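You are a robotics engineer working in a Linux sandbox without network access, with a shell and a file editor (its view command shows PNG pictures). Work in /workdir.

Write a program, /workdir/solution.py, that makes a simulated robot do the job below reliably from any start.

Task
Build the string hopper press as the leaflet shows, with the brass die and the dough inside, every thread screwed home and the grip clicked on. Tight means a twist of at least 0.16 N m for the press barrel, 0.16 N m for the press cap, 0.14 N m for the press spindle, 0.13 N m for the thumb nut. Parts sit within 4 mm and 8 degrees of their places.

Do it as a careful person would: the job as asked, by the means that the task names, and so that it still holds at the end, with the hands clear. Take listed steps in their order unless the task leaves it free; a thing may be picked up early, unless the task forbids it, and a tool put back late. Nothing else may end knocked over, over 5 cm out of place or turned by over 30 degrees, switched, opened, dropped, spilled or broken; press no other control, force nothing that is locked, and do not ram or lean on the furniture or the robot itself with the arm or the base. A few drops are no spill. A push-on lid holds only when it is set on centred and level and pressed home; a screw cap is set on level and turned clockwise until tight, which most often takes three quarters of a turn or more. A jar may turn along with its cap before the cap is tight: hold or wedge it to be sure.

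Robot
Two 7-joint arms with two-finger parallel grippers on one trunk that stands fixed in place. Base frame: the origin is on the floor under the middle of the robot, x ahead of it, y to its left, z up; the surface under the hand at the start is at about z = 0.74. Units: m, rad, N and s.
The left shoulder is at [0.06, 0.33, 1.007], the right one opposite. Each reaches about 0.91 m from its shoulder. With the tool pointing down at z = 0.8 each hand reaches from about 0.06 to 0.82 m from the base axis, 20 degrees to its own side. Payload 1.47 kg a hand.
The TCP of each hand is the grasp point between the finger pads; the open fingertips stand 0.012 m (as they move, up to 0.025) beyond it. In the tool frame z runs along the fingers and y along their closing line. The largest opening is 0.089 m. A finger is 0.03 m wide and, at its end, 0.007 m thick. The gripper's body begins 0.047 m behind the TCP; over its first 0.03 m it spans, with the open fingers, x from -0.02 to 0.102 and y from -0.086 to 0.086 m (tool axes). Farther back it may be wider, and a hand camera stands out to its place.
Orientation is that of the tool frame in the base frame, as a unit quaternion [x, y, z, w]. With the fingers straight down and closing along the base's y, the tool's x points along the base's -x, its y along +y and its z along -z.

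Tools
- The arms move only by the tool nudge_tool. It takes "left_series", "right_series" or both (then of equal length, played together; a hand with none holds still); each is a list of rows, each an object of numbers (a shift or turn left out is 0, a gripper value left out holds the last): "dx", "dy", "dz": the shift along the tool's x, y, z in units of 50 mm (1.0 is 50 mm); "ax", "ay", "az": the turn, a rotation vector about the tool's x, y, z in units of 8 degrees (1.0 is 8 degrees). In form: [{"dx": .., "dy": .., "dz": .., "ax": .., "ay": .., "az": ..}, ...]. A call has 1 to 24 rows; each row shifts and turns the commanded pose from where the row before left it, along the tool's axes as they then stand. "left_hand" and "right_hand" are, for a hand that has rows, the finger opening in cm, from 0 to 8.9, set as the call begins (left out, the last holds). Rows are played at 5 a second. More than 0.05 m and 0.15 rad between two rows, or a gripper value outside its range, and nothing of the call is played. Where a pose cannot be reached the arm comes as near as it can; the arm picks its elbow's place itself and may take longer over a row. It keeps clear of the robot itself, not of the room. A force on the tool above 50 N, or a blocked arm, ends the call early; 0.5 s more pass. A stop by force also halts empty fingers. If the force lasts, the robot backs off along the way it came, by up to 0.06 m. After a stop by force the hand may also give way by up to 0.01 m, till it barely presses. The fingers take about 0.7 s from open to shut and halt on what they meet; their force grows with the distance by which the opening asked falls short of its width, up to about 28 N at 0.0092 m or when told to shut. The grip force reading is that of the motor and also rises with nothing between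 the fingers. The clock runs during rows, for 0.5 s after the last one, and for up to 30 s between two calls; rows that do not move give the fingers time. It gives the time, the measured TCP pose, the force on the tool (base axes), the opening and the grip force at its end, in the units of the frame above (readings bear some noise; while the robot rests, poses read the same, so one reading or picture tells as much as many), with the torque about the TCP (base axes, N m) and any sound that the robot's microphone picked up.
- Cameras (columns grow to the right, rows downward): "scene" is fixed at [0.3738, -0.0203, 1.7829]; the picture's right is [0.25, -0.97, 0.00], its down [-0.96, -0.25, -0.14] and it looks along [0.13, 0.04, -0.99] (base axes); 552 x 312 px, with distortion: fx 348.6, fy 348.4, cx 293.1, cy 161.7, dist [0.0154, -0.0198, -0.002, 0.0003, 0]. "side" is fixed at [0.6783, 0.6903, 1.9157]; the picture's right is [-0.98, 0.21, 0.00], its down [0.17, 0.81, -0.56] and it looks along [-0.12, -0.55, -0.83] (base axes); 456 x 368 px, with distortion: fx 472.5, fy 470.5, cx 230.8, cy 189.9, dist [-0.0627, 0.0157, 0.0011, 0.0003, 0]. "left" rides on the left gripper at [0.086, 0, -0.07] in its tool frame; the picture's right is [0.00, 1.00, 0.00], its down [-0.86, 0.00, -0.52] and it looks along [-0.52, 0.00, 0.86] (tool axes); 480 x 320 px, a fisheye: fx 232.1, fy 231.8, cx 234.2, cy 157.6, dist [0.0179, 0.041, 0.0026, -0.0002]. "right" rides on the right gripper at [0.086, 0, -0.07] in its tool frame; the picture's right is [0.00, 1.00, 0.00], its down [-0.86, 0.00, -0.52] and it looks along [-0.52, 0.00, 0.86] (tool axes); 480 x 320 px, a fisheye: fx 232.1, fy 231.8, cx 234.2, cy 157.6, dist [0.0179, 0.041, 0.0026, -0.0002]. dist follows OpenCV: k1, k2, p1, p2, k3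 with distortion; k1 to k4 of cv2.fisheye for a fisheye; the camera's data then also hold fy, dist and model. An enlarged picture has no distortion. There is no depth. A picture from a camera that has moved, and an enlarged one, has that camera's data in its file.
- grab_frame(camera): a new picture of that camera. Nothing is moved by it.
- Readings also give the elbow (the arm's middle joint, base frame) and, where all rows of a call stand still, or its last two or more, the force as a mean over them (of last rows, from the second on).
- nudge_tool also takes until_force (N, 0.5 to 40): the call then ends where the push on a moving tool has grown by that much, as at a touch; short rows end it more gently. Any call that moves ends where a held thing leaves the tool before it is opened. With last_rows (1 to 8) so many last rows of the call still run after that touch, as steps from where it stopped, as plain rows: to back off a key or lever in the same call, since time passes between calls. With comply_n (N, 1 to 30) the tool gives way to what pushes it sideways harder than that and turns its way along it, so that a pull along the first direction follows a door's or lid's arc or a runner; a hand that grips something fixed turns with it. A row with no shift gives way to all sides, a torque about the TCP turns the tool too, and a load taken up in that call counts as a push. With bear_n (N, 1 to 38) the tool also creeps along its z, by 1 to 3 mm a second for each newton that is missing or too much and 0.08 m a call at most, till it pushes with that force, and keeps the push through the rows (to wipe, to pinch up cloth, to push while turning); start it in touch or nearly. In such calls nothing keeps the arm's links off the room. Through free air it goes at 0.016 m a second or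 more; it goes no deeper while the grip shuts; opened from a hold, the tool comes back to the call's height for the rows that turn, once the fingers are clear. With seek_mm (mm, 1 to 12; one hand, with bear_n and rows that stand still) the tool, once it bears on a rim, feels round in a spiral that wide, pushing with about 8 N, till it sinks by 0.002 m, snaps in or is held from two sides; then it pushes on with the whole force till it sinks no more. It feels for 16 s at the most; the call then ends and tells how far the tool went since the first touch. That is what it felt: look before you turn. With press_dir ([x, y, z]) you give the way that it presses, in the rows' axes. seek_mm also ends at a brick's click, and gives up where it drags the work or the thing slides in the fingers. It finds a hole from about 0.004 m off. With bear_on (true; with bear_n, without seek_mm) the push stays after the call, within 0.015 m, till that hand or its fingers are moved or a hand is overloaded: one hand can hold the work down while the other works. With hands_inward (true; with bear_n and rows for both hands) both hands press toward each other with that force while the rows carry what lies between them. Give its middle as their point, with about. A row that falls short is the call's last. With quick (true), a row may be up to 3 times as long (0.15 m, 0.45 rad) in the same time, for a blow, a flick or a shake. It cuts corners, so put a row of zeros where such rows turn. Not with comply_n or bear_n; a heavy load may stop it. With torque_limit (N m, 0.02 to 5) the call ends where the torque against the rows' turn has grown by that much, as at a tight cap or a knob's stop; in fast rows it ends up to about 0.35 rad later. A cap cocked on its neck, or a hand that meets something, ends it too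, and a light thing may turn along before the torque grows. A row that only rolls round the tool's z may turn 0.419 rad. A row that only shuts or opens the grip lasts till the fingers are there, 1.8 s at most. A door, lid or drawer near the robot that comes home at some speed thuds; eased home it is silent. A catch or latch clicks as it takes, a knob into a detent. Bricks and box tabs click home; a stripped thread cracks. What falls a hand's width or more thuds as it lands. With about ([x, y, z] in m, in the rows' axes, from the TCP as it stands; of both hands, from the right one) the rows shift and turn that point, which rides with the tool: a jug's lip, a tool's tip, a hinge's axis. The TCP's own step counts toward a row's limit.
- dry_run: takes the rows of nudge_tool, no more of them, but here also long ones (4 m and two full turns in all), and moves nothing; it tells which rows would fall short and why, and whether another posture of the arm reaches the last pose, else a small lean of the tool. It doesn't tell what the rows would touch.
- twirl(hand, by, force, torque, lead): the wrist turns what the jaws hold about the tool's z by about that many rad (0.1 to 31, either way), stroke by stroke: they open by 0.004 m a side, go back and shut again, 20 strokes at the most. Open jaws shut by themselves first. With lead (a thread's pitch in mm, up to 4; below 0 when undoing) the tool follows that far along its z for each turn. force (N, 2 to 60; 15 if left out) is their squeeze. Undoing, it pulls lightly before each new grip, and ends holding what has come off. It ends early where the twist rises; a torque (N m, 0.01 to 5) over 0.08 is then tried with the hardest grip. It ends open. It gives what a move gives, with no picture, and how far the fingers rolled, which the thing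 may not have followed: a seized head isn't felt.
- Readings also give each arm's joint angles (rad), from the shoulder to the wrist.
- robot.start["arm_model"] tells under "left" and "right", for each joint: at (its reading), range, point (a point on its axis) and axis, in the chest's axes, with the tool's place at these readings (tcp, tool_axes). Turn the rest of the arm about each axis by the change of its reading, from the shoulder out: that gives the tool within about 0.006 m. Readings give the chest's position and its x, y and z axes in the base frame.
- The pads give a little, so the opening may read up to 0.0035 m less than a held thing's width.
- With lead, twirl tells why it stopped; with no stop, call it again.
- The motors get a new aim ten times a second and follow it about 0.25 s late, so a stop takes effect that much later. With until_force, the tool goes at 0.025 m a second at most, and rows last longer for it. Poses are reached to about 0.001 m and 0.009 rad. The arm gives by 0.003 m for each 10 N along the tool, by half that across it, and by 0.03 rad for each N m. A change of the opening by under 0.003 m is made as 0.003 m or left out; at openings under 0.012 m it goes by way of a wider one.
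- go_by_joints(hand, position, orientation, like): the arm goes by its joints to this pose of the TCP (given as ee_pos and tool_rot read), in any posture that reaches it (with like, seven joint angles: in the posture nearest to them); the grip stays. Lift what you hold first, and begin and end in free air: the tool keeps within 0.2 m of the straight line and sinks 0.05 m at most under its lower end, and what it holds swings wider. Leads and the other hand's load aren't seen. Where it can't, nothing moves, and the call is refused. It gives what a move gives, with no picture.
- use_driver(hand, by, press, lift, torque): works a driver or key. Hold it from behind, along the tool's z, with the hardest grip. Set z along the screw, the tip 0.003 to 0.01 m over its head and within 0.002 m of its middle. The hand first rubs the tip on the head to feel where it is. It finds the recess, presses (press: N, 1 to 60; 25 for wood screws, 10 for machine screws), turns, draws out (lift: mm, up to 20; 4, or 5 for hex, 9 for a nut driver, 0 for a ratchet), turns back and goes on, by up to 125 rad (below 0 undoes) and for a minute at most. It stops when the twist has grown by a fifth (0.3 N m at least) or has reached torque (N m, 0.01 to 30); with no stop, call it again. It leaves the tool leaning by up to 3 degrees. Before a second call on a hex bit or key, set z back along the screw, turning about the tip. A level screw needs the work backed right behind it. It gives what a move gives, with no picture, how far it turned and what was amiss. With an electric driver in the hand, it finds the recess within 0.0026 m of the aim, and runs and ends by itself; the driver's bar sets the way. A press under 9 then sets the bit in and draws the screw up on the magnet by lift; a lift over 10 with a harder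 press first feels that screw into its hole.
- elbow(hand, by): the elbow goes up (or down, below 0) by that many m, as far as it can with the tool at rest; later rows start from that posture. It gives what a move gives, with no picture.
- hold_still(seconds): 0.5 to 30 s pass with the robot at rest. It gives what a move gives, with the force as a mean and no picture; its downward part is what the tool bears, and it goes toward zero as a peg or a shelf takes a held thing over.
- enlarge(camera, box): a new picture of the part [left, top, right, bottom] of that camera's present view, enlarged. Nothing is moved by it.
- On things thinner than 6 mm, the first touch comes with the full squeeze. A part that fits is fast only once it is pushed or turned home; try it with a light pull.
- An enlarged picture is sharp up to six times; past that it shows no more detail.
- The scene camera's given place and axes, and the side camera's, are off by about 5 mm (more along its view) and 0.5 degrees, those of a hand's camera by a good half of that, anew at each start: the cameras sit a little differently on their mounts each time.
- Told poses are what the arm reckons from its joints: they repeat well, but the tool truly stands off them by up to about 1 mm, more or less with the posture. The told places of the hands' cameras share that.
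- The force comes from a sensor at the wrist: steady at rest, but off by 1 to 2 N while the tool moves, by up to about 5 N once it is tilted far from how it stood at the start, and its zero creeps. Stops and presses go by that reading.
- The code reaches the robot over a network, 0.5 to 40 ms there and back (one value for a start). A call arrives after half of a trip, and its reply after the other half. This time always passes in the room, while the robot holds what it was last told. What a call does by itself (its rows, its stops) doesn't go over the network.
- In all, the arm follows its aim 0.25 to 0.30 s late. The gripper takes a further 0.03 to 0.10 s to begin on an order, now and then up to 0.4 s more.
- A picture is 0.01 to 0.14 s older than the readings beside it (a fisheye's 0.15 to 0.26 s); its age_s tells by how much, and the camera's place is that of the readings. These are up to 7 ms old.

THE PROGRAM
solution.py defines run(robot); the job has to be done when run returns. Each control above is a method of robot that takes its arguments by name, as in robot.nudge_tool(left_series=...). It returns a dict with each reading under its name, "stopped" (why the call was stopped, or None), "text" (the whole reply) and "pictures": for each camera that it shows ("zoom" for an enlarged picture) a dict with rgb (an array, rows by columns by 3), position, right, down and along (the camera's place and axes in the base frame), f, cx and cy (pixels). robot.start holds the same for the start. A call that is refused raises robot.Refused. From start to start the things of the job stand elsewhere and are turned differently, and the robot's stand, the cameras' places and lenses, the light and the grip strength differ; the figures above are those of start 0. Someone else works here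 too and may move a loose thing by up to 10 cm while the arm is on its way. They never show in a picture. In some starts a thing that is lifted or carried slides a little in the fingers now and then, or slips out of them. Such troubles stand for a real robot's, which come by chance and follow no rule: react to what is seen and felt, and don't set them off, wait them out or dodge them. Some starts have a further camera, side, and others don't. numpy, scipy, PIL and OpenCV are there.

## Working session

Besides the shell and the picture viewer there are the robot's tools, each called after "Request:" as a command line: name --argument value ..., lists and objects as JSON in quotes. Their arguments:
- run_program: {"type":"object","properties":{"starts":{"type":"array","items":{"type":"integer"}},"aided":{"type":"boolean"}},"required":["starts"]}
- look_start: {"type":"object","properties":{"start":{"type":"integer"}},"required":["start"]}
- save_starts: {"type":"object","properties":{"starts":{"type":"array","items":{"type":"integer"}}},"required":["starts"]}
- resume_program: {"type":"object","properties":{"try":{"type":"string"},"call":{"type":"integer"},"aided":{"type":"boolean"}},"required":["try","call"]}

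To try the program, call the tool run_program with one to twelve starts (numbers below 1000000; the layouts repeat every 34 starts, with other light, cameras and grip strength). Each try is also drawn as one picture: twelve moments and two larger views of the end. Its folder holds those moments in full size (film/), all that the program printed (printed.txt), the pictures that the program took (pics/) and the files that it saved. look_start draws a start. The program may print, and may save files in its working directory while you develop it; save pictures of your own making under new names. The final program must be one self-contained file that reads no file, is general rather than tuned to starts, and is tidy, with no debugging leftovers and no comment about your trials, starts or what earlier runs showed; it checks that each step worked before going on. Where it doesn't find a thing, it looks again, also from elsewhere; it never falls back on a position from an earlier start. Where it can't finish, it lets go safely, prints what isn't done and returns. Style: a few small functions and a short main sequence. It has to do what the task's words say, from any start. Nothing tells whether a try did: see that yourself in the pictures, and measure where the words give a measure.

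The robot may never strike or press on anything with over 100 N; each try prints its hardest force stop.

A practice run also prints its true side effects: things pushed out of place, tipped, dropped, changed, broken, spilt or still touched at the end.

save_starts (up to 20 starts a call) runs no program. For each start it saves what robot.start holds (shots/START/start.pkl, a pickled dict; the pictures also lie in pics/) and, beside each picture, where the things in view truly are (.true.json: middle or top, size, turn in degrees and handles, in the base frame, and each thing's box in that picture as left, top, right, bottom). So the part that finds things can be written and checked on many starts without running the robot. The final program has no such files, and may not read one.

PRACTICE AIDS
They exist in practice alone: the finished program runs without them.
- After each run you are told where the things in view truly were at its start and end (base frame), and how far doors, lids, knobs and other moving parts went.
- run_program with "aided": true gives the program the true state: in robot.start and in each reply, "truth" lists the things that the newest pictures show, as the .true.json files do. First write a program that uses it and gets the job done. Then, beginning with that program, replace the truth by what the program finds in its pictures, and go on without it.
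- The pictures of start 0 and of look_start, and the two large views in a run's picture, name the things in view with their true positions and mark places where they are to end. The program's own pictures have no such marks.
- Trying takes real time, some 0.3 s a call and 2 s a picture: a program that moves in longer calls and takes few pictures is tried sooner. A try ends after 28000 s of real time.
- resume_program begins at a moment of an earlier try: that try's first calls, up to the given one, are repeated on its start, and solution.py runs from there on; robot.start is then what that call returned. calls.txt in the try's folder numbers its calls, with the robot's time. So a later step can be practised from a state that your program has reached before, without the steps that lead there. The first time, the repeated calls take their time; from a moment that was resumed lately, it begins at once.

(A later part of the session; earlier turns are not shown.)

```bash
cd /workdir && cat src/00_head.py src/10_shapes.py src/15_things.py
```

```text
"""Builds the string hopper press.

The hand cameras find each thing by fitting its known shape to their pictures. The heavy stand is
slid into reach of both arms. Each part is picked (and set down again if it needs turning over),
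measured in the fingers, set on by feel, screwed or clicked home, and checked by sight.
"""
import itertools
from dataclasses import dataclass, field, replace
from functools import cache, cached_property
from operator import itemgetter
from typing import NamedTuple

import cv2
import numpy as np
from scipy import ndimage
from scipy.spatial.transform import Rotation

MM = 0.001
DEG = np.pi / 180
X, Y, Z = np.eye(3)
TABLE_TOP, BOARD_TOP = 0.74, 0.75
first = itemgetter(0)


class Trouble(Exception):
    """A step that did not work."""


# ---------------------------------------------------------------- poses (4 x 4 matrices, or stacks of them)

def norm(vectors):
    return np.sqrt(np.einsum("...i,...i", vectors, vectors))


def unit(vectors):
    return vectors / (norm(vectors)[..., None] + 1e-12)


def turn(vectors):
    return Rotation.from_rotvec(vectors).as_matrix()


def pose(place=(0, 0, 0), axes=np.eye(3)):
    result = np.zeros(np.broadcast_shapes(np.shape(place)[:-1], np.shape(axes)[:-2]) + (4, 4))
    result[..., :3, :3], result[..., :3, 3], result[..., 3, 3] = axes, place, 1
    return result


def frame(z, x=(0.8, 0.6, 0.01)):
    """Axes with this z and, as nearly as can be, this x."""
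    y = unit(np.cross(z, x))
    return np.column_stack([np.cross(y, unit(z)), y, unit(z)])


def heading(angles):
    return np.stack([np.cos(angles), np.sin(angles), np.zeros_like(angles)], axis=-1)


def spins(count):
    """Turns about z, evenly spaced."""
    return pose(axes=turn(np.arange(count)[:, None] * Z * 2 * np.pi / count))


def apply(matrix, points):
    if matrix.ndim == 2:
        return points @ matrix[:3, :3].T + matrix[:3, 3]
    return points @ matrix[..., :3, :3].swapaxes(-1, -2) + matrix[..., None, :3, 3]


def inverse(matrix):
    return np.linalg.inv(matrix)


def shifted(matrix, shift):
    return pose(shift) @ matrix


def turned(matrix, vector, about):
    return pose(about, turn(vector)) @ shifted(matrix, -about)


def angle_between(a, b):
    return np.arccos(np.clip(np.sum(unit(a) * unit(b), axis=-1), -1, 1))


def turn_between(a, b):
    """The rotation vector, in the axes of pose a, that leads to pose b."""
    return Rotation.from_matrix(a[..., :3, :3].swapaxes(-1, -2) @ b[..., :3, :3]).as_rotvec()


def spaced(a, b, step):
    """Points from a to b, at most step apart."""
    return np.linspace(a, b, int(np.ceil(np.linalg.norm(np.subtract(b, a)) / step)) + 1)


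# ---------------------------------------------------------------- shapes (sizes given in mm)

def circle(radius, height, step):
    count = int(2 * np.pi * radius / step) + 1
    return radius * heading(np.arange(count) * 2 * np.pi / count) + height * Z


def straight_edge(a, b, step):
    points = spaced(a, b, step)
    return (points[1:] + points[:-1]) / 2, unit(np.diff(points, axis=0)), np.full(len(points) - 1, True)


class Lathed:
    """A solid of revolution; its profile lists (radius, height) from the bottom round to the top."""

    def __init__(self, *profile, at=(0, 0, 0)):
        self.profile, self.centre = np.array(profile) * MM, np.array(at) * MM
        self.faces = list(zip(self.profile, self.profile[1:]))
        self.hulls = [self.centre + np.vstack([circle(r, z, r / 5 + 1e-6) for r, z in face]) for face in self.faces]
        section = np.zeros(np.int32(np.max(profile, axis=0)[::-1] * 5 + 200), np.uint8)
        cv2.fillPoly(section, [np.int32(np.array(profile) * 40 + [0, 800])], 1, shift=3)
        outside, inside = ndimage.distance_transform_edt(1 - section), ndimage.distance_transform_edt(section)
        self.table = (outside - np.maximum(inside - 1, 0)) * 0.2 * MM

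    def distance(self, points):
        local = (points - self.centre) * 5000
        row, column = local[..., 2] + 100.5, norm(local[..., :2]) + 0.5
        i, j = np.clip(row, 0, len(self.table) - 1), np.minimum(column, self.table.shape[1] - 1)
        return self.table[i.astype(int), j.astype(int)] + np.hypot(row - i, column - j) / 5000

    def skin(self, step):
        return self.centre + np.vstack([circle(r, z, step) for a, b in self.faces for r, z in spaced(a, b, step)[1:]])

    def edges(self, eye, step):
        """Points on the rims and on the outline as seen from eye, the edge's direction there, and
        whether it is sharp."""
        eye = eye - self.centre
        for (before, (r, z)), (_, after) in zip(self.faces, self.faces[1:] + self.faces[:1]):
            if r > 0:
                ring, bend = circle(r, z, step), angle_between((r, z) - before, after - (r, z))
                yield self.centre + ring, unit(np.cross(Z, ring)), np.full(len(ring), bend > 0.6)
        for (r0, z0), (r1, z1) in self.faces:
            reach = (z1 - z0) * np.hypot(eye[0], eye[1])
            lean = (z1 - z0) * r0 + (r1 - r0) * (eye[2] - z0)
            if abs(lean) < reach:
                for out in heading(np.arctan2(eye[1], eye[0]) + np.array([-1, 1]) * np.arccos(lean / reach)):
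                    yield straight_edge(self.centre + r0 * out + z0 * Z, self.centre + r1 * out + z1 * Z, step)


class Block:
    """A box that spans these ranges."""

    def __init__(self, x, y, z):
        self.low, self.high = np.sort([x, y, z]).T * MM
        self.hulls = [np.array(list(itertools.product(*zip(self.low, self.high))))]

    def distance(self, points):
        beyond = np.maximum(self.low - points, points - self.high)
        return norm(np.maximum(beyond, 0)) + np.minimum(beyond.max(axis=-1), 0)

    def skin(self, step):
        points = np.array(list(itertools.product(*(spaced(a, b, step) for a, b in zip(self.low, self.high)))))
        return points[self.distance(points) > -1e-6]

    def edges(self, eye, step):
        for a, b in itertools.combinations(self.hulls[0], 2):
            if np.sum(a != b) == 1:
                yield straight_edge(a, b, step)


@dataclass(eq=False)
class Thing:
    """A rigid shape. Its marks are shapes that only lend it edges; its leans are the ways it may
    rest, as turns (degrees) about its x and y; it looks the same in so many turns about z (0: all)."""
    name: str
    stuff: str
    solids: list
    marks: list = ()
    leans: list = ((0, 0),)
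    folds: int = 0

    @cached_property
    def hull(self):
        return np.vstack([hull for solid in self.solids for hull in solid.hulls])

    @cached_property
    def hull_starts(self):
        return np.cumsum([len(hull) for solid in self.solids for hull in solid.hulls])[:-1]

    @cached_property
    def middle(self):
        return (self.hull.min(axis=0) + self.hull.max(axis=0)) / 2

    @cached_property
    def radius(self):
        return norm(self.hull - self.middle).max()

    @cached_property
    def skin(self):
        return np.vstack([solid.skin(self.radius / 4) for solid in self.solids])

    @cached_property
    def rests(self):
        return Rotation.from_euler("xy", self.leans, degrees=True).as_matrix()

    @cached_property
    def tilts(self):
        return angle_between(self.rests[:, 2], Z)

    @cached_property
    def attitudes(self):
        """The axes with which it may rest."""
        turns = spins(4 * round(self.radius / 0.005))[:, :3, :3]
        return np.vstack([turns[:None if self.folds == 1 or lean[0] % 180 else 1] @ rest
                          for lean, rest in zip(self.leans, self.rests)])

    def distance(self, points):
        return np.min([solid.distance(points) for solid in self.solids], axis=0)

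    def edges(self, eye, step):
        edges = (edge for shape in (*self.solids, *self.marks) for edge in shape.edges(eye, step))
        return map(np.concatenate, zip(*edges))

    def resting(self, axes, place):
        """The pose with these axes in which it rests on that place."""
        lowest = np.min(self.hull @ axes[..., 2, :, None], axis=-2)
        return pose(place - (axes @ self.middle) * (X + Y) - lowest * Z, axes)


def distance_to(things, points, limit=0.06):
    """How far the points are from the nearest of these things (a dict of poses), up to a limit."""
    result = np.full(points.shape[:-1], limit)
    low, high = points.reshape(-1, 3).min(axis=0, initial=9), points.reshape(-1, 3).max(axis=0, initial=-9)
    for thing, where in things.items():
        middle, reach = apply(where, thing.middle), thing.radius + limit
        if norm(middle - np.clip(middle, low, high)) < reach:
            near = norm(points - middle) < reach
            result[near] = np.minimum(result[near], thing.distance(apply(inverse(where), points[near])))
    return result


def hidden(points, eyes, things, margin=0):
    """The share of the points that these things hide from an eye; both may come in stacks."""
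    rays = points[..., None, :] + (eyes[..., None, :] - points)[..., None, :] * np.linspace(0.15, 0.95, 32)[:, None]**2
    return np.mean(distance_to(things, rays, margin + MM).min(axis=-1) < margin, axis=-1)


# ---------------------------------------------------------------- the things of the job (mm, upright)

class Band(NamedTuple):
    """A cylinder at which a part can be pinched; it may stand off the part's origin along x, and be
    pinched along x instead of y."""
    radius: float
    low: float
    high: float
    x: float = 0
    lengthwise: bool = False


@dataclass(eq=False)
class Part(Thing):
    """A part that goes onto another. Its underside meets the press at the height entry over the stand's
    foot, is lowered in the fingers to sunk, comes to rest at seat and ends at home. Meanwhile the
    fingers have to stay above its own height free. A thread is done up with so much twist (N m)."""
    bands: list = ()
    onto: Thing = None
    entry: float = 0
    sunk: float = 0
    seat: float = 0
    home: float = 0
    free: float = -4
    pitch: float = 0
    twist: float = 0


def tilts(*degrees):
    return [(angle, 0) for angle in degrees]


TABLE = Thing("table", "wood", [Block((-2000, 2000), (-2000, 2000), (-40, 0))])
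BOARD = Thing("board", "wood", [Block((-150, 150), (-300, 300), (0, 10))])
SOCKET = Thing("board's socket", "wood", [Lathed((6.5, 0), (22, 0), (22, 24), (6.5, 24), (6.5, 0), at=(85, -150, 10))])
WALLS = Thing("walls and shelf", "pale", [Block((-900, 900), (side * 790, side * 900), (0, 2000)) for side in (-1, 1)]
              + [Block((370, 900), (-900, 900), (0, 2000)), Block((160, 900), (-900, 900), (590, 2000))])
LEAFLET = Thing("leaflet", "pale", [Block((0, 100), (-212, 212), (0, 305))])
STAND = Part("stand", "iron", [
    Lathed((0, 0), (80, 0), (80, 6.3), (0, 6.3)),
    Lathed((20.3, 67), (40, 67), (40, 80), (24.3, 80), (24.3, 92), (20.3, 92), (20.3, 67))],
    bands=[Band(24.3, 80, 92)])
LEGS = Thing("stand's legs", "iron", [Lathed((0, 6), (75, 6), (75, 48), (46, 77), (0, 77))])
STAR_DIE = Thing("star die", "pale", [Lathed((0, 0), (19, 0), (19, 6.3), (23.7, 6.3), (23.7, 14), (0, 14))])

DIE = Part("brass die", "brass", STAR_DIE.solids,
           leans=tilts(0, 25, 50, 72, 155, 180), bands=[Band(23.8, 6.3, 14), Band(19, 0, 6)],
           onto=STAND, entry=92, sunk=86, seat=86, home=86, free=6)
BARREL = Part("barrel", "brass", [
    Lathed((24.6, 0), (28.5, 0), (28.5, 18.8), (24.4, 25.2), (24.4, 85), (21.2, 85), (21.2, 20), (24.6, 20), (24.6, 0))],
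    leans=tilts(0, 94, 180), bands=[Band(24.4, 26, 85), Band(28.6, 0, 18)],
    onto=DIE, entry=100, sunk=86.5, seat=86.5, home=80, pitch=1.5, twist=0.23)
DOUGH = Part("dough", "pale", [Lathed((0, 0), (17, 0), (19.8, 3), (19.8, 41), (17, 44), (0, 44))],
             leans=tilts(0, 20, 90), bands=[Band(19.8, 3, 41)],
             onto=BARREL, entry=165, sunk=145, seat=100, home=100, free=20)
PISTON = Part("piston", "brass", [Lathed((0, 0), (20.5, 0), (20.5, 5.7), (6.9, 5.7), (6.9, 19.4), (0, 19.4))],
              leans=tilts(0, 25, 50, 68, 133, 180), bands=[Band(7, 6, 19.4), Band(20.5, 0, 5.7)],
              onto=BARREL, entry=165, sunk=157, seat=144, home=144, free=8)
CAP = Part("cap", "brass", [
    Lathed((24.6, 0), (28, 0), (28, 17), (13.4, 17), (12, 19.8), (12, 33.6), (5.1, 33.6), (5.1, 12), (24.6, 12), (24.6, 0))],
    leans=tilts(0, 25, 45, 90, 135, 180), bands=[Band(11.8, 19.5, 33), Band(28.6, 0, 17)],
    onto=BARREL, entry=165, sunk=159, seat=159, home=153, pitch=2, twist=0.23)
SPINDLE = Part("spindle", "pale", [
    Lathed((0, 1), (5.7, 1), (5.7, 40), (11.8, 40), (11.8, 52), (0, 52)), Block((-4.5, 4.5), (-4.5, 4.5), (52, 63.3)),
    Lathed((0, 63.3), (2.7, 63.3), (2.7, 74.3), (0, 74.3))],
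    leans=tilts(80, 66, 105, 0), folds=4, bands=[Band(12.2, 40, 52), Band(5.7, 1, 40), Band(2.9, 63.3, 74.3)],
    onto=CAP, entry=187, sunk=177, seat=177, home=165, free=10, pitch=3, twist=0.21)
PIN = 58
CRANK = Part("crank", "brass", [
    Lathed((0, 0), (10.4, 0), (10.4, 12), (0, 12)), Block((9, 50), (-5.2, 5.2), (0, 8)),
    Lathed((0, 0), (9.4, 0), (9.4, 8), (3.8, 8), (3.8, 23), (0, 23), at=(PIN, 0, 0))],
    marks=[Block((-5.2, 5.2), (-5.2, 5.2), (11, 12))],
    leans=[*tilts(0, 25, -25, 45, -45, 90, -90), (0, 15), (0, -15), (0, 35), (0, -35), (180, -10)], folds=1,
    bands=[Band(10.4, 0, 12), Band(38.9, 0, 8, x=28.5, lengthwise=True)],
    onto=SPINDLE, entry=240.5, sunk=217, seat=217, home=217, free=0)
NUT = Part("thumb nut", "brass", [
    Lathed((0, 10), (3.2, 10), (3.2, 0.3), (9.8, 0.3), (10.8, 1.6), (10.8, 11.5), (8.1, 16.5), (0, 17.6))],
    leans=tilts(0, 25, 90, 155, 180), bands=[Band(10.8, 1, 11.5)],
    onto=SPINDLE, entry=240.5, sunk=235, seat=235, home=229, pitch=1, twist=0.19)
GRIP = Part("grip", "red", [Lathed((0, 16), (4.2, 16), (4.2, 1), (9.4, 1), (10.4, 7), (11.1, 25.4), (9.3, 33), (0, 33))],
            leans=tilts(0, 70, 88, 110, 180), bands=[Band(11.2, 8, 27)],
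            onto=CRANK, entry=241, sunk=228, seat=226, home=225, free=0)
PARTS = (DIE, BARREL, DOUGH, PISTON, CAP, SPINDLE, CRANK, NUT, GRIP)
LOOSE = (*PARTS, STAR_DIE)


def fingertip(opening):
    """How far the fingertips stand beyond the TCP."""
    return np.sqrt(0.055**2 - (opening / 2 - 0.0089)**2) - 0.030


@cache
def hand_shape(opening):
    """The gripper at an opening in whole mm, in the tool's frame, and the points that stand for it."""
    tip, half = fingertip(opening * MM) / MM, opening / 2
    fingers, bulk = [], [Block((-22, 22), (-52, 52), (-80, -44))]
    for side in (-1, 1):
        fingers += [Block((-15.5, 15.5), (side * half, side * (half + 7)), (tip - 10, tip)),
                    Block((-15.5, 15.5), (side * half, side * (half + 13)), (tip - 38, tip - 10))]
        bulk += [Block((-16, 16), (side * (half + 6), side * (half + 22)), (tip - 52, tip - 38)),
                 Block((-8, 8), (side * (half + 15), side * (55 + 0.35 * opening)), (-75, -30))]
    behind = [Block((-58, 37), (-45, 45), (-150, -80)), Block((40, 104), (-20, 20), (-105, -50))]
    fine = np.vstack([block.skin(5.3 * MM) for block in fingers])
    coarse = np.vstack([block.skin(17 * MM) for block in bulk + behind])
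    margins = np.r_[np.zeros(len(fine)), np.full(len(coarse), 5 * MM)]
    return Thing("hand", "iron", fingers + bulk), np.vstack([fine, coarse]), margins
```

```bash
cd /workdir && cat src/20_vision.py src/25_find.py; cat dev/hook.py; cat dev/ctx.sh; cat dev/off.py
```

```text
# ---------------------------------------------------------------- pictures

def colours(rgb):
    """Log brightness and two log colour ratios."""
    red, green, blue = cv2.split(np.log(cv2.GaussianBlur(np.float32(rgb), (0, 0), 0.8) + 6))
    return cv2.merge([(red + green) / 2, red - green, green - blue])


def sample(image, pixels):
    return cv2.remap(image, np.float32(pixels), None, cv2.INTER_LINEAR, borderMode=cv2.BORDER_REPLICATE)


@dataclass(eq=False)
class Lens:
    """What is learnt of a hand's camera: how it truly sits, and how the board looks to it."""
    correction: np.ndarray = field(default_factory=lambda: np.eye(4))
    board_colour: np.ndarray = None


@dataclass
class View:
    """An undistorted picture, with its camera's told pose, the hand's shape and pose, and the places
    of the other things that may be in the way."""
    colours: np.ndarray
    lens: Lens
    told: np.ndarray
    focus: float
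    centre: np.ndarray
    hand: tuple
    places: dict

    @property
    def blockers(self):
        return dict([self.hand, *(item for item in self.places.items() if item[0] not in (TABLE, BOARD, WALLS, LEGS))])

    @property
    def camera(self):
        return self.told @ self.lens.correction

    @property
    def eye(self):
        return self.camera[:3, 3]

    @property
    def shape(self):
        return self.colours.shape[:2]

    def project(self, points):
        local = apply(inverse(self.camera), points)
        return local[..., :2] / np.maximum(local[..., 2:], 0.005) * self.focus + self.centre

    def at_height(self, pixels, height):
        flat = (pixels - self.centre) / self.focus
        rays = np.concatenate([flat, np.ones_like(flat[..., :1])], axis=-1) @ self.camera[:3, :3].T
        return self.eye + rays * (height - self.eye[2]) / np.minimum(rays[..., 2:], -0.01)

    def scale(self, point):
        """Pixels to the metre at that point."""
        return self.focus / max((point - self.eye) @ self.camera[:3, 2], 0.02)

    def covers(self, points):
        pixels = self.project(points)
        return np.all((pixels > 3) & (pixels < np.array(self.shape[::-1]) - 4), axis=-1)

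    def shows(self, points, things):
        """Which points lie in the picture and are not hidden by these things."""
        far = norm(self.eye - points)[:, None]
        shares = np.hstack([np.geomspace(MM, 0.15, 30) / far, 1 - np.linspace(0.08, 0.14, 8) / far]).clip(0.01, 1)
        probes = points[:, None] + (self.eye - points)[:, None] * shares[..., None]
        return self.covers(points) & (distance_to(things, probes, MM).min(axis=1) > -0.3 * MM)

    def silhouette(self, thing, where):
        return draw(thing, self.project(apply(where, thing.hull)), self.shape)

    def likeness(self, colours, stuff):
        """How much these colours look like that stuff, from 0 to 1."""
        bright, red, yellow = np.moveaxis(colours - self.lens.board_colour, -1, 0)
        rosy, glare = red - 0.6 * yellow, (colours[..., 0] - 5.5) / 0.05
        measure = {"brass": np.maximum((yellow - 0.27) / 0.25, np.minimum(glare, (yellow + 0.15) / 0.1)),
                   "pale": np.minimum((-0.13 - yellow) / 0.12, (0.09 - rosy) / 0.06),
                   "iron": np.minimum((-0.13 - red) / 0.1, (-0.4 - bright) / 0.3),
                   "red": np.minimum((rosy - 0.22) / 0.1, (0.4 - yellow) / 0.1),
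                   "cloth": (-0.5 - red) / 0.2,
                   "wood": np.minimum((0.07 - rosy) / 0.08, (yellow + 0.15) / 0.1)}[stuff]
        return np.clip(0.5 + measure, 0, 1)


def draw(thing, pixels, shape):
    """The thing's silhouette, given the pixels of its hull's points."""
    mask = np.zeros(shape, np.float32)
    for hull in np.split(np.int32(np.clip(pixels, -4000, 4000) * 16), thing.hull_starts):
        cv2.fillConvexPoly(mask, cv2.convexHull(hull), 1, shift=4)
    return mask


# ---------------------------------------------------------------- fitting a shape to the edges in pictures

@dataclass
class Edges:
    """Points in sight on a thing's edges: their own coordinates, their pixels, the direction across the
    edge, whether it is on the outline, and how well the picture shows an edge at each offset across."""
    points: np.ndarray
    pixels: np.ndarray
    across: np.ndarray
    outline: np.ndarray
    offsets: np.ndarray
    evidence: np.ndarray


def find_edges(thing, where, view, width, rims):
    points, ways, sharp = thing.edges(apply(inverse(where), view.eye), thing.radius / 14)
    pixels = view.project(apply(where, points))
    along = unit(view.project(apply(where, points + ways * 0.1 * MM)) - pixels)
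    across = along[:, ::-1] * [1, -1]
    outward = -np.diff(sample(view.silhouette(thing, where), pixels[:, None] + across[:, None] * [[-2.5], [2.5]]))[:, 0]
    across[outward < 0] *= -1
    outline = np.abs(outward) > 0.5
    step = max(width * view.scale(apply(where, thing.middle)) / 6, 0.5)
    offsets, span = np.arange(-30, 31) * step, max(round(1 / step), 1)
    lines = pixels[:, None] + offsets[:, None] * across[:, None]
    profile = np.mean([sample(view.colours, lines + k * along[:, None]) for k in (-1.5, 0, 1.5)], axis=0)
    strength = norm((np.roll(profile, span, axis=1) - np.roll(profile, -span, axis=1)) * [1, 1.5, 1])
    peak = (strength / (ndimage.maximum_filter1d(strength, 2 * span + 1, axis=1) + 1e-6))**8
    like = ndimage.uniform_filter1d(view.likeness(profile, thing.stuff), 2 * span + 1, axis=1)
    fall = np.roll(like, 2 * span + 1, axis=1) - np.roll(like, -2 * span - 1, axis=1)
    evidence = peak * strength**2 / (strength**2 + 0.06**2) * np.where(outline[:, None], np.clip(0.5 + fall, 0.05, 1), 0.5)
    keep = outline | (sharp & rims)
    keep[keep] = view.shows(apply(where, points[keep]), {**view.blockers, thing: where})
    return Edges(points[keep], pixels[keep], across[keep], outline[keep], offsets[6:-6], evidence[keep, 6:-6])


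def pull(thing, where, view, edges, width):
    """How far each point is drawn across its edge, how firmly, and how far it would go with a move of
    the thing (6 numbers), a move of the camera (6) or a shift of the picture (2)."""
    world = apply(where, edges.points)
    local = apply(inverse(view.camera), world)
    gone = np.sum((view.project(world) - edges.pixels) * edges.across, axis=1)
    apart = (edges.offsets - gone[:, None]) * local[:, 2:] / view.focus
    weights = edges.evidence * np.exp(-0.5 * (apart / width)**2)
    mass = weights.sum(axis=1)
    way = np.column_stack([edges.across, -np.sum(edges.across * local[:, :2], axis=1) / local[:, 2]])
    world_way = way @ view.camera[:3, :3].T
    effect = np.hstack([world_way, np.cross(world - apply(where, thing.middle), world_way),
                        -way, -np.cross(local, way), edges.across])
    return (weights * apart).sum(axis=1) / (mass + 1e-6), mass / (mass + 0.5), effect


def fit(thing, where, views, reach, slack, axis=Z, calibrate=False):
    """Moves the thing till its edges lie on those in the pictures; gives how well they do, and its pose.
    It may be off by reach, and is held to its first pose as loosely as slack says: mm across and along
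    the axis, degrees of tilt and of spin. With calibrate, the camera's seat is corrected along with it."""
    views = [replace(view) for view in views]
    looseness = np.r_[np.array(slack)[[0, 0, 1, 2, 2, 3]] * np.repeat([MM, DEG], 3),
                      np.repeat([4 * MM, 0.3 * DEG], 3) * (1 if calibrate else 1e-6), [0.4 * MM] * 2 * len(views)]
    basis, moved = np.eye(len(looseness)), np.zeros(len(looseness))
    basis[:3, :3] = basis[3:6, 3:6] = frame(axis)
    stiffness = basis * (MM / looseness)**2 @ basis.T
    scales = [view.scale(apply(where, thing.middle)) for view in views]
    finest = 1 / max(scales)
    for width in np.geomspace(max(reach / 2, finest), finest, 6):
        found = [find_edges(thing, where, view, width, width < max(0.8 * MM, 1.5 * finest)) for view in views]
        for _ in range(6):
            matrix, vector = stiffness.copy(), -stiffness @ moved
            for k, (view, edges) in enumerate(zip(views, found)):
                apart, firmness, effect = pull(thing, where, view, edges, width)
                own = np.r_[:12, 12 + 2 * k, 13 + 2 * k]
                matrix[np.ix_(own, own)] += effect.T * firmness @ effect
                vector[own] += effect.T @ (firmness * apart)
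            step = np.linalg.solve(matrix, vector)
            moved += step
            where = shifted(turned(where, step[3:6], apply(where, thing.middle)), step[:3])
            views[0].lens.correction = views[0].lens.correction @ pose(step[6:9], turn(step[9:12]))
            for view, scale, shift in zip(views, scales, step[12:].reshape(-1, 2)):
                view.centre = view.centre + shift * scale
    return borne_out(thing, where, views), where


def borne_out(thing, where, views):
    """The share of the thing's outline that the pictures show, raised by the rims that they show and
    lowered by those that they lack."""
    total, count = 0, 5
    for view in views:
        edges = find_edges(thing, where, view, 0, True)
        shown = (edges.evidence * np.exp(-0.5 * (edges.offsets / 2)**2)).max(axis=1)
        total += np.where(edges.outline, shown, shown - 0.2).sum()
        count += edges.outline.sum()
    return total / count


# ---------------------------------------------------------------- finding things

def guesses(thing, view, places):
    """Resting poses in which the thing's silhouette covers a patch of its colour, with how well."""
    zoom = 16 / thing.radius / view.scale(view.at_height(view.centre, BOARD_TOP))
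    view = replace(view, colours=cv2.resize(view.colours, None, fx=zoom, fy=zoom, interpolation=cv2.INTER_AREA),
                   focus=view.focus * zoom, centre=(view.centre + 0.5) * zoom - 0.5)
    like = view.likeness(view.colours, thing.stuff)
    patches = cv2.GaussianBlur(like, (0, 0), 4) - cv2.GaussianBlur(like, (0, 0), 12)
    peaks = np.argwhere((patches > 0.1) & (patches == ndimage.maximum_filter(patches, 13)))
    peaks = peaks[np.argsort(-patches[tuple(peaks.T)]), ::-1]
    spots = view.at_height(peaks, BOARD_TOP + min(thing.middle[2], 0.02))
    seen = view.shows(spots, {other: at for other, at in view.blockers.items() if other not in (thing, SOCKET)})
    like = np.pad(like, 35)
    for peak, spot in zip(peaks[seen][:12], spots[seen]):
        for where in thing.resting(thing.attitudes, np.r_[spot[:2], floor(places, spot)]):
            middle = apply(where, thing.middle)
            mask = draw(thing, view.project(apply(where, thing.hull)) - view.project(middle) + 22, (45, 45))
            ring = cv2.dilate(mask, np.ones((5, 5))) - mask
            scores = cv2.matchTemplate(like[peak[1]:peak[1] + 71, peak[0]:peak[0] + 71],
                                       mask / mask.sum() - ring / ring.sum(), cv2.TM_CCORR)
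            _, score, _, corner = cv2.minMaxLoc(scores)
            yield score, shifted(where, view.at_height(peak + corner - 13, middle[2]) - middle)


def floor(places, point):
    """The height of the table, the board or the stand's foot under this point."""
    if STAND in places and norm((point - places[STAND][:3, 3])[:2]) < 0.08:
        return BOARD_TOP + 6.3 * MM
    on_board = BOARD not in places or BOARD.distance(apply(inverse(places[BOARD]), point) * (X + Y)) < MM
    return BOARD_TOP if on_board else TABLE_TOP


def alike(thing, a, b):
    ends = thing.middle + thing.radius * np.array([Z, -Z, X * (thing.folds == 1)])
    return norm(apply(a, ends) - apply(b, ends)).max() < thing.radius / 2


def flipped(thing, where):
    """The pose end for end."""
    return where @ turned(np.eye(4), np.pi * (Z if thing.folds == 1 else X), thing.middle)


def settled(thing, where):
    """The pose tipped to the nearest of the tilts at which the thing may rest."""
    tips = angle_between(where[:3, 2], Z) - thing.tilts
    return turned(where, unit(np.cross(where[:3, 2], Z)) * min(tips, key=abs), apply(where, thing.middle))


def overlap(thing, where, places):
    """The share of the thing that lies over or under the loose ones among these things."""
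    columns = apply(where, thing.skin)[::3, None] * (X + Y) + spaced(TABLE_TOP * Z, (BOARD_TOP + 0.05) * Z, 3 * MM)
    loose = {other: at for other, at in places.items() if other in LOOSE and other is not thing}
    return np.mean(distance_to(loose, columns, MM).min(axis=1) < 0)


def colouring(thing, where, view):
    """How much the thing's surface shows its own colour."""
    skin = apply(where, thing.skin)
    likeness = view.likeness(sample(view.colours, view.project(skin)[None])[0], thing.stuff)
    seen = view.shows(skin, {**view.blockers, thing: where})
    return likeness @ seen / (seen.sum() + 1)


def candidates(thing, views, places, count, expected=()):
    """The expected poses of the thing and the best few guesses, fitted to the pictures and rated. One
    that has the wrong colour, floats, or takes another thing's place is marked down."""
    def rated(guess, tilt=10):
        near = [view for view in views if view.covers(apply(guess, thing.middle))] or views
        score, where = fit(thing, guess, near, 3 * MM + thing.radius / 12, (10, 2, tilt if tumbles else 0.01, 15))
        gaps = distance_to(others, apply(where, thing.skin))
        flaws = [0.5 - max(colouring(thing, where, view) for view in near), (gaps.min() - 3 * MM) / (20 * MM),
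                 np.mean(gaps < -2.5 * MM), overlap(thing, where, places) - 0.2]
        return score - np.maximum(flaws, 0).sum(), thing, where

    others = {other: at for other, at in places.items() if other not in (thing, LEGS)}
    chosen, tumbles = list(expected), len(thing.leans) > 1
    guessed = [guess for view in views if count for guess in guesses(thing, view, places)]
    for score, where in sorted(guessed, key=first)[::-1]:
        if len(chosen) < count + len(expected) and score > 0.25 and not any(alike(thing, where, c) for c in chosen):
            chosen.append(where)
    found = [rated(where) for where in chosen]
    if found and tumbles:
        best = max(found, key=first)[2]
        found.append(rated(flipped(thing, best)))
        found += [rated(turned(settled(thing, end), angle * DEG * Z, apply(end, thing.middle)), 1)
                  for end in (best, flipped(thing, best)) for angle in (-18, 0, 18) if count and expected]
    if found and thing.folds == 4:
        found += [rated(where) for where in max(found, key=first)[2] @ spins(16)[1:4]]
    return found


def recognise(things, views, places, refuted):
    """Enters those things in places that the pictures bear out, no two in one spot, and gives their
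    scores. A spot where the thing was sought in vain counts for less."""
    def doubt(thing, where):
        return sum(0.15 for other, spot in refuted if other is thing and norm(apply(where, thing.middle) - spot) < 0.02)

    scores = {}
    rated = [(score - doubt(thing, where), thing, where)
             for thing in things for score, _, where in candidates(thing, views, places, 4)]
    for score, thing, where in sorted(rated, key=first)[::-1]:
        if score > 0.6 and thing not in scores and overlap(thing, where, places) < 0.3 and all(
                overlap(other, places[other], {thing: where}) < 0.3 for other in scores):
            scores[thing], places[thing] = score, where
    return scores


def ground(view):
    """Points at the board's height that the hand does not hide, and their colours."""
    pixels = np.argwhere(view.silhouette(*view.hand)[::3, ::3] == 0) * 3
    return view.at_height(pixels[:, ::-1], BOARD_TOP), view.colours[tuple(pixels.T)]


def chart(views, stuff):
    """A map of the table in cells of 1 cm: how much each looks like that stuff (0.5: not seen)."""
    sums = np.zeros((2, 130, 160))
    for view in views:
        points, shades = ground(view)
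        for total, weights in zip(sums, (view.likeness(shades, stuff), None)):
            total += np.histogram2d(*points.T[:2], total.shape, [[-0.005, 1.295], [-0.805, 0.795]], weights=weights)[0]
    return (sums[0] + 0.05) / (sums[1] + 0.1)


def spots_of(views, stuff, size):
    """Where (x, y) there are patches of that stuff of at least that size in cm."""
    return np.argwhere(ndimage.binary_opening(chart(views, stuff) > 0.6, np.ones((size, size)))) / 100 - [0, 0.8]


def find_stand(views):
    """The stand's pose. The board's colour is learnt from round it."""
    for view in views:
        view.lens.board_colour = np.median(ground(view)[1], axis=0)
    score, stand = max((guess for view in views for guess in guesses(STAND, view, {})), key=first, default=(0, None))
    if score < 0.4:
        raise Trouble("the stand is not in sight")
    for lens in {view.lens for view in views}:
        points, shades = map(np.vstack, zip(*(ground(view) for view in views if view.lens is lens)))
        offsets = np.abs(points - stand[:3, 3])
        lens.board_colour = np.median(shades[(norm(offsets) > 0.09) & (offsets < [0.09, 0.25, 1]).all(axis=1)], axis=0)
    return fit(STAND, stand, views, 0.015, (30, 0.01, 0.01, 0.01))[1]


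def find_furniture(views):
    """The table, the board on it, the leaflet behind that, and any cloth."""
    wood = ndimage.uniform_filter(chart(views, "wood"), (31, 61))
    middle = np.array(np.unravel_index(wood.argmax(), wood.shape)) / 100 - [0, 0.8]
    _, board = fit(BOARD, pose([*middle, TABLE_TOP]), views, 0.03, (30, 0.01, 0.01, 10))
    places = {TABLE: pose(TABLE_TOP * Z), BOARD: board, SOCKET: board, WALLS: pose(board[:3, 3])}
    paper = spots_of(views, "pale", 5)
    paper = paper[(paper[:, 0] > middle[0] + 0.15) & (np.abs(paper[:, 1] - middle[1]) < 0.35)]
    if not len(paper):
        raise Trouble("the leaflet is not in sight")
    foot = paper[paper[:, 0] < paper[:, 0].min() + 0.05]
    leaflet = pose([foot[:, 0].min(), (foot[:, 1].min() + foot[:, 1].max()) / 2, TABLE_TOP], turn(Y * 31 * DEG))
    places[LEAFLET] = fit(LEAFLET, leaflet, views, 0.03, (30, 0.01, 0.01, 3))[1]
    cloth = spots_of(views, "cloth", 2) / MM
    if len(cloth):
        spans = np.percentile(cloth, [2, 98], axis=0).T + [-15, 15]
        places[Thing("napkin", "cloth", [Block(*spans, (0, 45))])] = places[TABLE]
    return places


# ---- dev hooks
import pickle, time, traceback, os
np.set_printoptions(precision=1, suppress=True, linewidth=200)
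_CELL=[None]; _REC=[]; _LOG=open('log.txt','w')
def log(*a):
    print(f"[{_CELL[0].reading['t']:.0f}s #{_CELL[0].n}]",*a,file=_LOG,flush=True)
_print=print
def print(*a,**k):
    if 'file' not in k and _CELL[0]: log('PRINT',*a,[round(x.opening*1000,1) for x in _CELL[0].arms]); a=(f"[{_CELL[0].reading['t']:.0f}s #{_CELL[0].n}]",*a)
    _print(*a,**k)
_ci=Cell.__init__
def _init(s,r): s.n=0; s.truth={}; _CELL[0]=s; _ci(s,r)
Cell.__init__=_init
_cc=Cell.call
def _call(s,c,**a):
    s.n+=1
    try: r=_cc(s,c,**a)
    except s.robot.Refused as e: log('refused',c,str(e)[:150]); raise
    for t in r.get('truth',[]): s.truth[t['name']]=t
    if r.get('stopped'): log('  stop',c,r['stopped'][:60] if 'as was asked' in r['stopped'] else r['stopped'][:150])
    if 'seek_mm' in a: log('  seek',[l for l in r['text'].splitlines() if 'touch' in l])
    x=[l for l in r['text'].splitlines() if 'heard' in l or (c=='twirl' and ('rolled' in l or 'stopped' in l))]
    if x: log('  ',x)
    if c=='enlarge': s.last=r['pictures']['zoom']['rgb']
    return r
Cell.call=_call
_look=Arm.look; _RGB={}
def _l(s,*a):
    v=_look(s,*a); v.colours=v.colours.view(_Tag); v.colours.png=cv2.imencode('.png',s.cell.last)[1]; return v
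class _Tag(np.ndarray):
    def __array_wrap__(s,o,*a,**k): return np.asarray(o)
    def __getitem__(s,k): return np.asarray(s)[k]
Arm.look=_l
def _d(w): return f"{w[:3,3]*1000} tilt {angle_between(w[:3,2],Z)/DEG:.1f} yaw {np.arctan2(w[1,0],w[0,0])/DEG:.0f}"
_TN={'brass die':'brass die','barrel':'press barrel','dough':'rice dough roll','piston':'press piston','cap':'press cap','spindle':'press spindle','crank':'press crank','thumb nut':'thumb nut','grip':'crank grip','stand':'press stand'}
def _err(thing,w):
    t=_CELL[0].truth.get(_TN.get(thing.name))
    if not t or 'centre' not in t: return ''
    return f"ERR {(apply(w,thing.middle)-np.array(t['centre']))*1000}"
_fs=fit
def _keep(tag,thing,guess,where,score,views):
    _REC.append(dict(tag=tag,n=_CELL[0].n,thing=thing.name,guess=guess,where=where,score=score,truth=_CELL[0].truth.get(_TN.get(thing.name)),
      places={t.name:w for t,w in views[0].places.items()},
      views=[dict(jpg=v.colours.png,corr=v.lens.correction,board=v.lens.board_colour,told=v.told,focus=v.focus,centre=v.centre,tool=v.hand[1],opening=round(2000*v.hand[0].solids[0].high[1]*-1)) for v in views]))
_fit=fit; _depth=[0]
def fit(thing,where,views,*a,**k):
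    s,w=_fit(thing,where,views,*a,**k); who=traceback.extract_stack(limit=2)[0].name
    if who=='<genexpr>' and traceback.extract_stack(limit=3)[0].name=='measure_load': _ALT.append((s,w,views))
    if who in ('approach','measure_load','measure_press','calibrate'):
        log(f'  fit {who} {thing.name} {s:.2f} moved',(apply(w,thing.middle)-apply(where,thing.middle))*1000,'turned',where[:3,:3]@turn_between(where,w)/DEG,_err(thing,w)); _keep(who,thing,where,w,s,views)
    if who=='sightings' and thing in _CELL[0].places and _CELL[0].on_press(thing): _UP.append((s,thing,w,views,where))
    return s,w
_UP=[]; _ALT=[]
_ml=measure_load
def _m(arm):
    _ALT.clear(); p=arm.load.part; h=arm.held
    _ml(arm); s,w,v=[a for a in _ALT if np.allclose(a[1],arm.held)][0]
    log(f'  fit measure_load {p.name} {s:.2f} moved',(apply(w,p.middle)-apply(h,p.middle))*1000,'turned',h[:3,:3]@turn_between(h,w)/DEG,_err(p,w),'truth tilt',_CELL[0].truth.get(_TN[p.name],{}).get('tilt')); _keep('measure_load',p,h,w,s,v)
measure_load=_m
_cand=candidates
def candidates(thing,views,places,count,expected=()):
    c=_cand(thing,views,places,count,expected)
    if len(expected):
        b=max(c,key=first); log('  seen',thing.name,[round(float(x[0]),2) for x in c],_d(b[2]),'moved',(apply(b[2],thing.middle)-apply(expected[0],thing.middle))*1000,_err(thing,b[2])); _keep('inspect',thing,expected[0],b[2],b[0],views)
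    elif c:
        b=max(c,key=first); _SUR.append(f'{thing.name[-5:]} {b[0]:.2f} {_err(thing,b[2])[4:]}')
        if thing is not STAR_DIE and _CELL[0].truth and norm(np.array(_CELL[0].truth.get(_TN[thing.name],{}).get('centre',[0,0,0]))-apply(b[2],thing.middle))>0.015: _keep('survey',thing,b[2],b[2],b[0],views)
    return c
_SUR=[]
def _sur(r,*a):
    s='; '.join(_SUR)+' FOUND '+str([t.name for t in r]); _SUR.clear(); return s
def _wrap(name,show=None):
    f=globals()[name]
    def g(*a,**k):
        t=time.process_time(); 
        if not show: log(name,*[x.name for x in a if hasattr(x,'name')])
        r=f(*a,**k)
        if show: log(name,*[x.name for x in a if hasattr(x,'name')],show(r,*a),f'cpu {time.process_time()-t:.0f}')
        return r
    globals()[name]=g
def _h(r,arm,part):
    if r[1] is None: return 'none'
    g=r[1].grip; t=arm.cell.places[part]@g
    return f"cost {r[0]:.1f} w {r[1].width*1000:.0f}/{r[1].opening*1000:.0f} lean {angle_between(t[:3,2],-Z)/DEG:.0f} slant {angle_between(g[:3,2],-Z)/DEG:.0f} tip {apply(g,fingertip(r[1].width)*Z)*1000}"
for n in ('mount','set_down','set_on','screw','click','survey','clear_hands'): _wrap(n)
_wrap('plan_hold',_h); _wrap('plan_rest',lambda r,a:_d(r)); _wrap('plan_seat',lambda r,a,h:None if r is None else _d(r))
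_wrap('lower',lambda r,a,g:f"{r} off {(a.held-g)[:3,3]*1000} force {a.read('contact_force')}")
_wrap('grasp',lambda r,a,h:f"w {a.opening*1000:.1f} f {a.read('grip_force')}")
_wrap('recognise',_sur)
_insp=inspect
def inspect(arm,thing):
    _UP.clear()
    try: _insp(arm,thing)
    finally:
        if _UP: s,t,w,v,g=max(_UP,key=first); log('  upright',t.name,f'{s:.2f}',_d(w),_err(t,w)); _keep('upright',t,g,w,s,v) if thing in _CELL[0].mounted else None
_run=run
def run(robot):
    try: _run(robot)
    finally:
        pickle.dump(_REC,open('rec.pkl','wb')); log('end','MB',__import__('resource').getrusage(0).ru_maxrss//1000,[t.name for t in _CELL[0].mounted][2:])
#!/bin/sh
# context before each Trouble: ctx.sh N runs...
n=$1; shift
for r in "$@"; do echo "== $r"; grep -B$n "PRINT" /workdir/runs/$r/log.txt | cut -c1-230; done
import json,glob,sys,time,pickle
from PIL import Image
for f in sorted(glob.glob('/workdir/src/[0-9]*.py')): exec(compile(open(f).read(),f,'exec'))
sys.path.insert(0,'/workdir/dev'); from truth import truth
np.set_printoptions(precision=4,suppress=True,linewidth=200)
class FakeRobot:
    class Refused(Exception): pass
    def __init__(s,n): s.start=pickle.load(open(f'/workdir/shots/{n}/start.pkl','rb'))
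def grid(ims,cols,out='/workdir/dev/m.png'):
    h=max(i.shape[0] for i in ims); w=max(i.shape[1] for i in ims); rows=(len(ims)+cols-1)//cols
    M=np.zeros((rows*h,cols*w,3),np.uint8)
    for k,i in enumerate(ims): M[k//cols*h:k//cols*h+i.shape[0],k%cols*w:k%cols*w+i.shape[1]]=i
    Image.fromarray(M).save(out)

NAMES={'brass die':DIE,'press barrel':BARREL,'rice dough roll':DOUGH,'press piston':PISTON,'press cap':CAP,'press spindle':SPINDLE,'press crank':CRANK,'thumb nut':NUT,'crank grip':GRIP,'steel star die':STAR_DIE}
RUNS=sorted(glob.glob('/workdir/runs/02[34]_start*'))
def load(r):
    d=pickle.load(open(r+'/data.pkl','rb')); lenses={'left':Lens(),'right':Lens()}; V=[]; PL={}
    for s in d['shots']:
        v=View(colours(s['rgb']),lenses[s['arm']],s['camera'],s['focus'],s['centre'],(hand_shape(round(s['opening']/MM))[0],s['tool']),PL)
        v.tag,v.arm,v.rgb=s['tag'],s['arm'],s['rgb']; V.append(v)
    T=d['truth']; S=np.array([*T['press stand']['centre'][:2],BOARD_TOP])
    for v in V[:2]:
        p=v.at_height(np.stack(np.meshgrid(np.arange(480),np.arange(480)),-1),BOARD_TOP)
        ring=(abs(norm(p-S)-0.125)<0.02)&(v.silhouette(*v.hand)==0)
        v.lens.board_colour=np.median(v.colours[ring],axis=0)
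    return V,T,S,lenses
def overlay(v,items,zoom=1,crop=None):
    im=cv2.resize(v.rgb,None,fx=zoom,fy=zoom,interpolation=cv2.INTER_CUBIC)
    for thing,where in items:
        p,*_=thing.edges(apply(inverse(where),v.eye),thing.radius/22); w=apply(where,p); w=w[v.shows(w,{**v.blockers,thing:where})] if len(w) else w
        for x,y in (v.project(w)+0.5)*zoom-0.5: cv2.circle(im,(int(x*16),int(y*16)),12,(0,255,255),-1,cv2.LINE_AA,4)
    if crop:
        thing,where=items[0]; c=apply(where,thing.middle); px=v.project(c)*zoom; h=thing.radius*v.scale(c)*zoom*1.15
        im=cv2.resize(cv2.getRectSubPix(im,(int(2*h),int(2*h)),tuple(map(float,px))),(crop,crop),interpolation=cv2.INTER_AREA)
    return im
def fitted(r,name):
    ALL=pickle.load(open('/workdir/dev/fits.pkl','rb')); V,T,S,lenses=load([x for x in RUNS if x.endswith(r)][0]); w,C=ALL[r,name]
    for a in C: lenses[a].correction=C[a]
    return w,[v for v in V if v.tag==name]

def prepared(r):
    V,T,S,lenses=load(r); P=V[0].places; P[STAND]=P[LEGS]=find_stand(V[:3]); P.update(find_furniture(V[:3]))
    for arm in lenses: _,P[STAND]=fit(STAND,P[STAND],[v for v in V if v.tag=='calib' and v.arm==arm],12*MM,(20,1,0.05,0.01),calibrate=True)
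    P[BOARD]=P[SOCKET]=fit(BOARD,P[BOARD],V[:3],0.01,(30,.01,.01,10))[1]
    return V,T,P,lenses

BYNAME={t.name:t for t in (*PARTS,STAND,LEGS,STAR_DIE,TABLE,BOARD,SOCKET,LEAFLET)}
def records(run):
    R=pickle.load(open(glob.glob(f'/workdir/runs/*{run}/rec.pkl')[-1],'rb'))
    for r in R:
        P={BYNAME[n]:w for n,w in r['places'].items() if n in BYNAME}; r['thing']=BYNAME[r['thing']]; V=[]
        for s in r['views']:
            rgb=cv2.imdecode(s['jpg'],1); v=View(colours(rgb),Lens(s['corr'],s['board']),s['told'],s['focus'],s['centre'],(hand_shape(s['opening'])[0],s['tool']),P); v.rgb=rgb; V.append(v)
        r['views']=V; r['places']=P
    return R
```

```bash
cd /workdir && sh dev/ctx.sh 6 035_start29 | cut -c1-260
```

```text
== 035_start29
[81s #49] grasp left w 48.8 f 28.5 cpu 0
[93s #58]   seen stand [1.08] [606.5  17.6 749.2] tilt 0.0 yaw 0 moved [ 2.2 -0.4 -0.2] ERR [-0.5  0.6 -0.8]
[98s #64]   seen brass die [0.98, 0.67, 0.63, 0.63, 0.96, 0.28, 0.68, 0.99, 0.99, 0.98, 0.68, 0.67, 0.67] [572.  187.9 749.3] tilt 0.0 yaw 147 moved [-1.7 -0.3 -3.2] ERR [-0.  -0.1 -0.7]
[98s #64] plan_hold left brass die cost 1.5 w 48/60 lean 0 slant 0 tip [0.  0.  7.1] cpu 5
[98s #64] plan_seat left [606.5  17.6 835.2] tilt 0.0 yaw 150 cpu 0
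[109s #68]   fit approach brass die -0.02 moved [-0.7 -0.3  0. ] turned [ 0. -0. -0.] ERR [-78.7  23.6  -0.7]
[109s #68] PRINT Trouble: the brass die is not where it was [59.7, 88.9]
--
[801s #357]   seen crank [1.04, 0.59] [607.5  17.9 968.5] tilt 7.8 yaw 153 moved [-2.1 -1.2 -1.7] ERR [-0.1  0.2 -0.8]
[801s #357]   upright crank 0.48 [606.7  17.6 965.5] tilt 0.1 yaw 150 ERR [1.  0.9 0. ]
[801s #357] mount thumb nut
[812s #365]   seen thumb nut [0.84, 0.52, 0.56, 0.72, 0.74, 0.54, 0.51, 0.84, 0.84, 0.84, 0.51, 0.52, 0.5] [ 518.4 -110.9  749.2] tilt 0.3 yaw 117 moved [-0.4 -0.1 -1.1] ERR [ 0.4  1.1 -0.8]
[812s #365] plan_hold right thumb nut cost 1.9 w 22/34 lean 0 slant 0 tip [0.  0.  4.2] cpu 7
[812s #365] plan_seat right None cpu 0
[812s #365] PRINT Trouble: no free way for the right arm [88.1, 87.7]
[812s #365] clear_hands
[827s #368] survey
[840s #378] recognise b nut 0.94 [ 0.7  1.1 -0.5]; grip 0.82 [0.6 2.7 1.7]; r die 0.93  FOUND ['thumb nut', 'star die', 'grip'] cpu 2
[840s #378] mount thumb nut
[846s #382] PRINT Trouble: no free way for the right arm [88.1, 87.7]
[846s #382] clear_hands
[852s #384] survey
[864s #394] recognise b nut 0.94 [ 1.   1.2 -0.2]; grip 0.84 [0.6 3.3 2.3]; r die 0.93  FOUND ['thumb nut', 'star die', 'grip'] cpu 2
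[864s #394] mount thumb nut
[870s #397] PRINT Trouble: no free way for the right arm [88.1, 87.7]
--
[876s #399] survey
[886s #409] recognise b nut 0.94 [ 0.8  1.2 -0. ]; grip 0.86 [0.6 3.1 1.6]; r die 0.93  FOUND ['thumb nut', 'star die', 'grip'] cpu 2
[886s #409] mount thumb nut
[896s #416]   seen thumb nut [0.84, 0.69, 0.51, 0.43, 0.55, 0.74, 0.52, 0.83, 0.83, 0.83, 0.52, 0.52, 0.52] [ 518.3 -111.2  749. ] tilt 0.3 yaw 112 moved [-0.6 -0.5 -1. ] ERR [ 0.3  0.8 -1. ]
[896s #416] plan_hold right thumb nut cost 2.0 w 22/34 lean 0 slant 0 tip [0.  0.  4.2] cpu 4
[896s #416] plan_seat right None cpu 0
[896s #416] PRINT Trouble: no free way for the right arm [88.1, 87.7]
```

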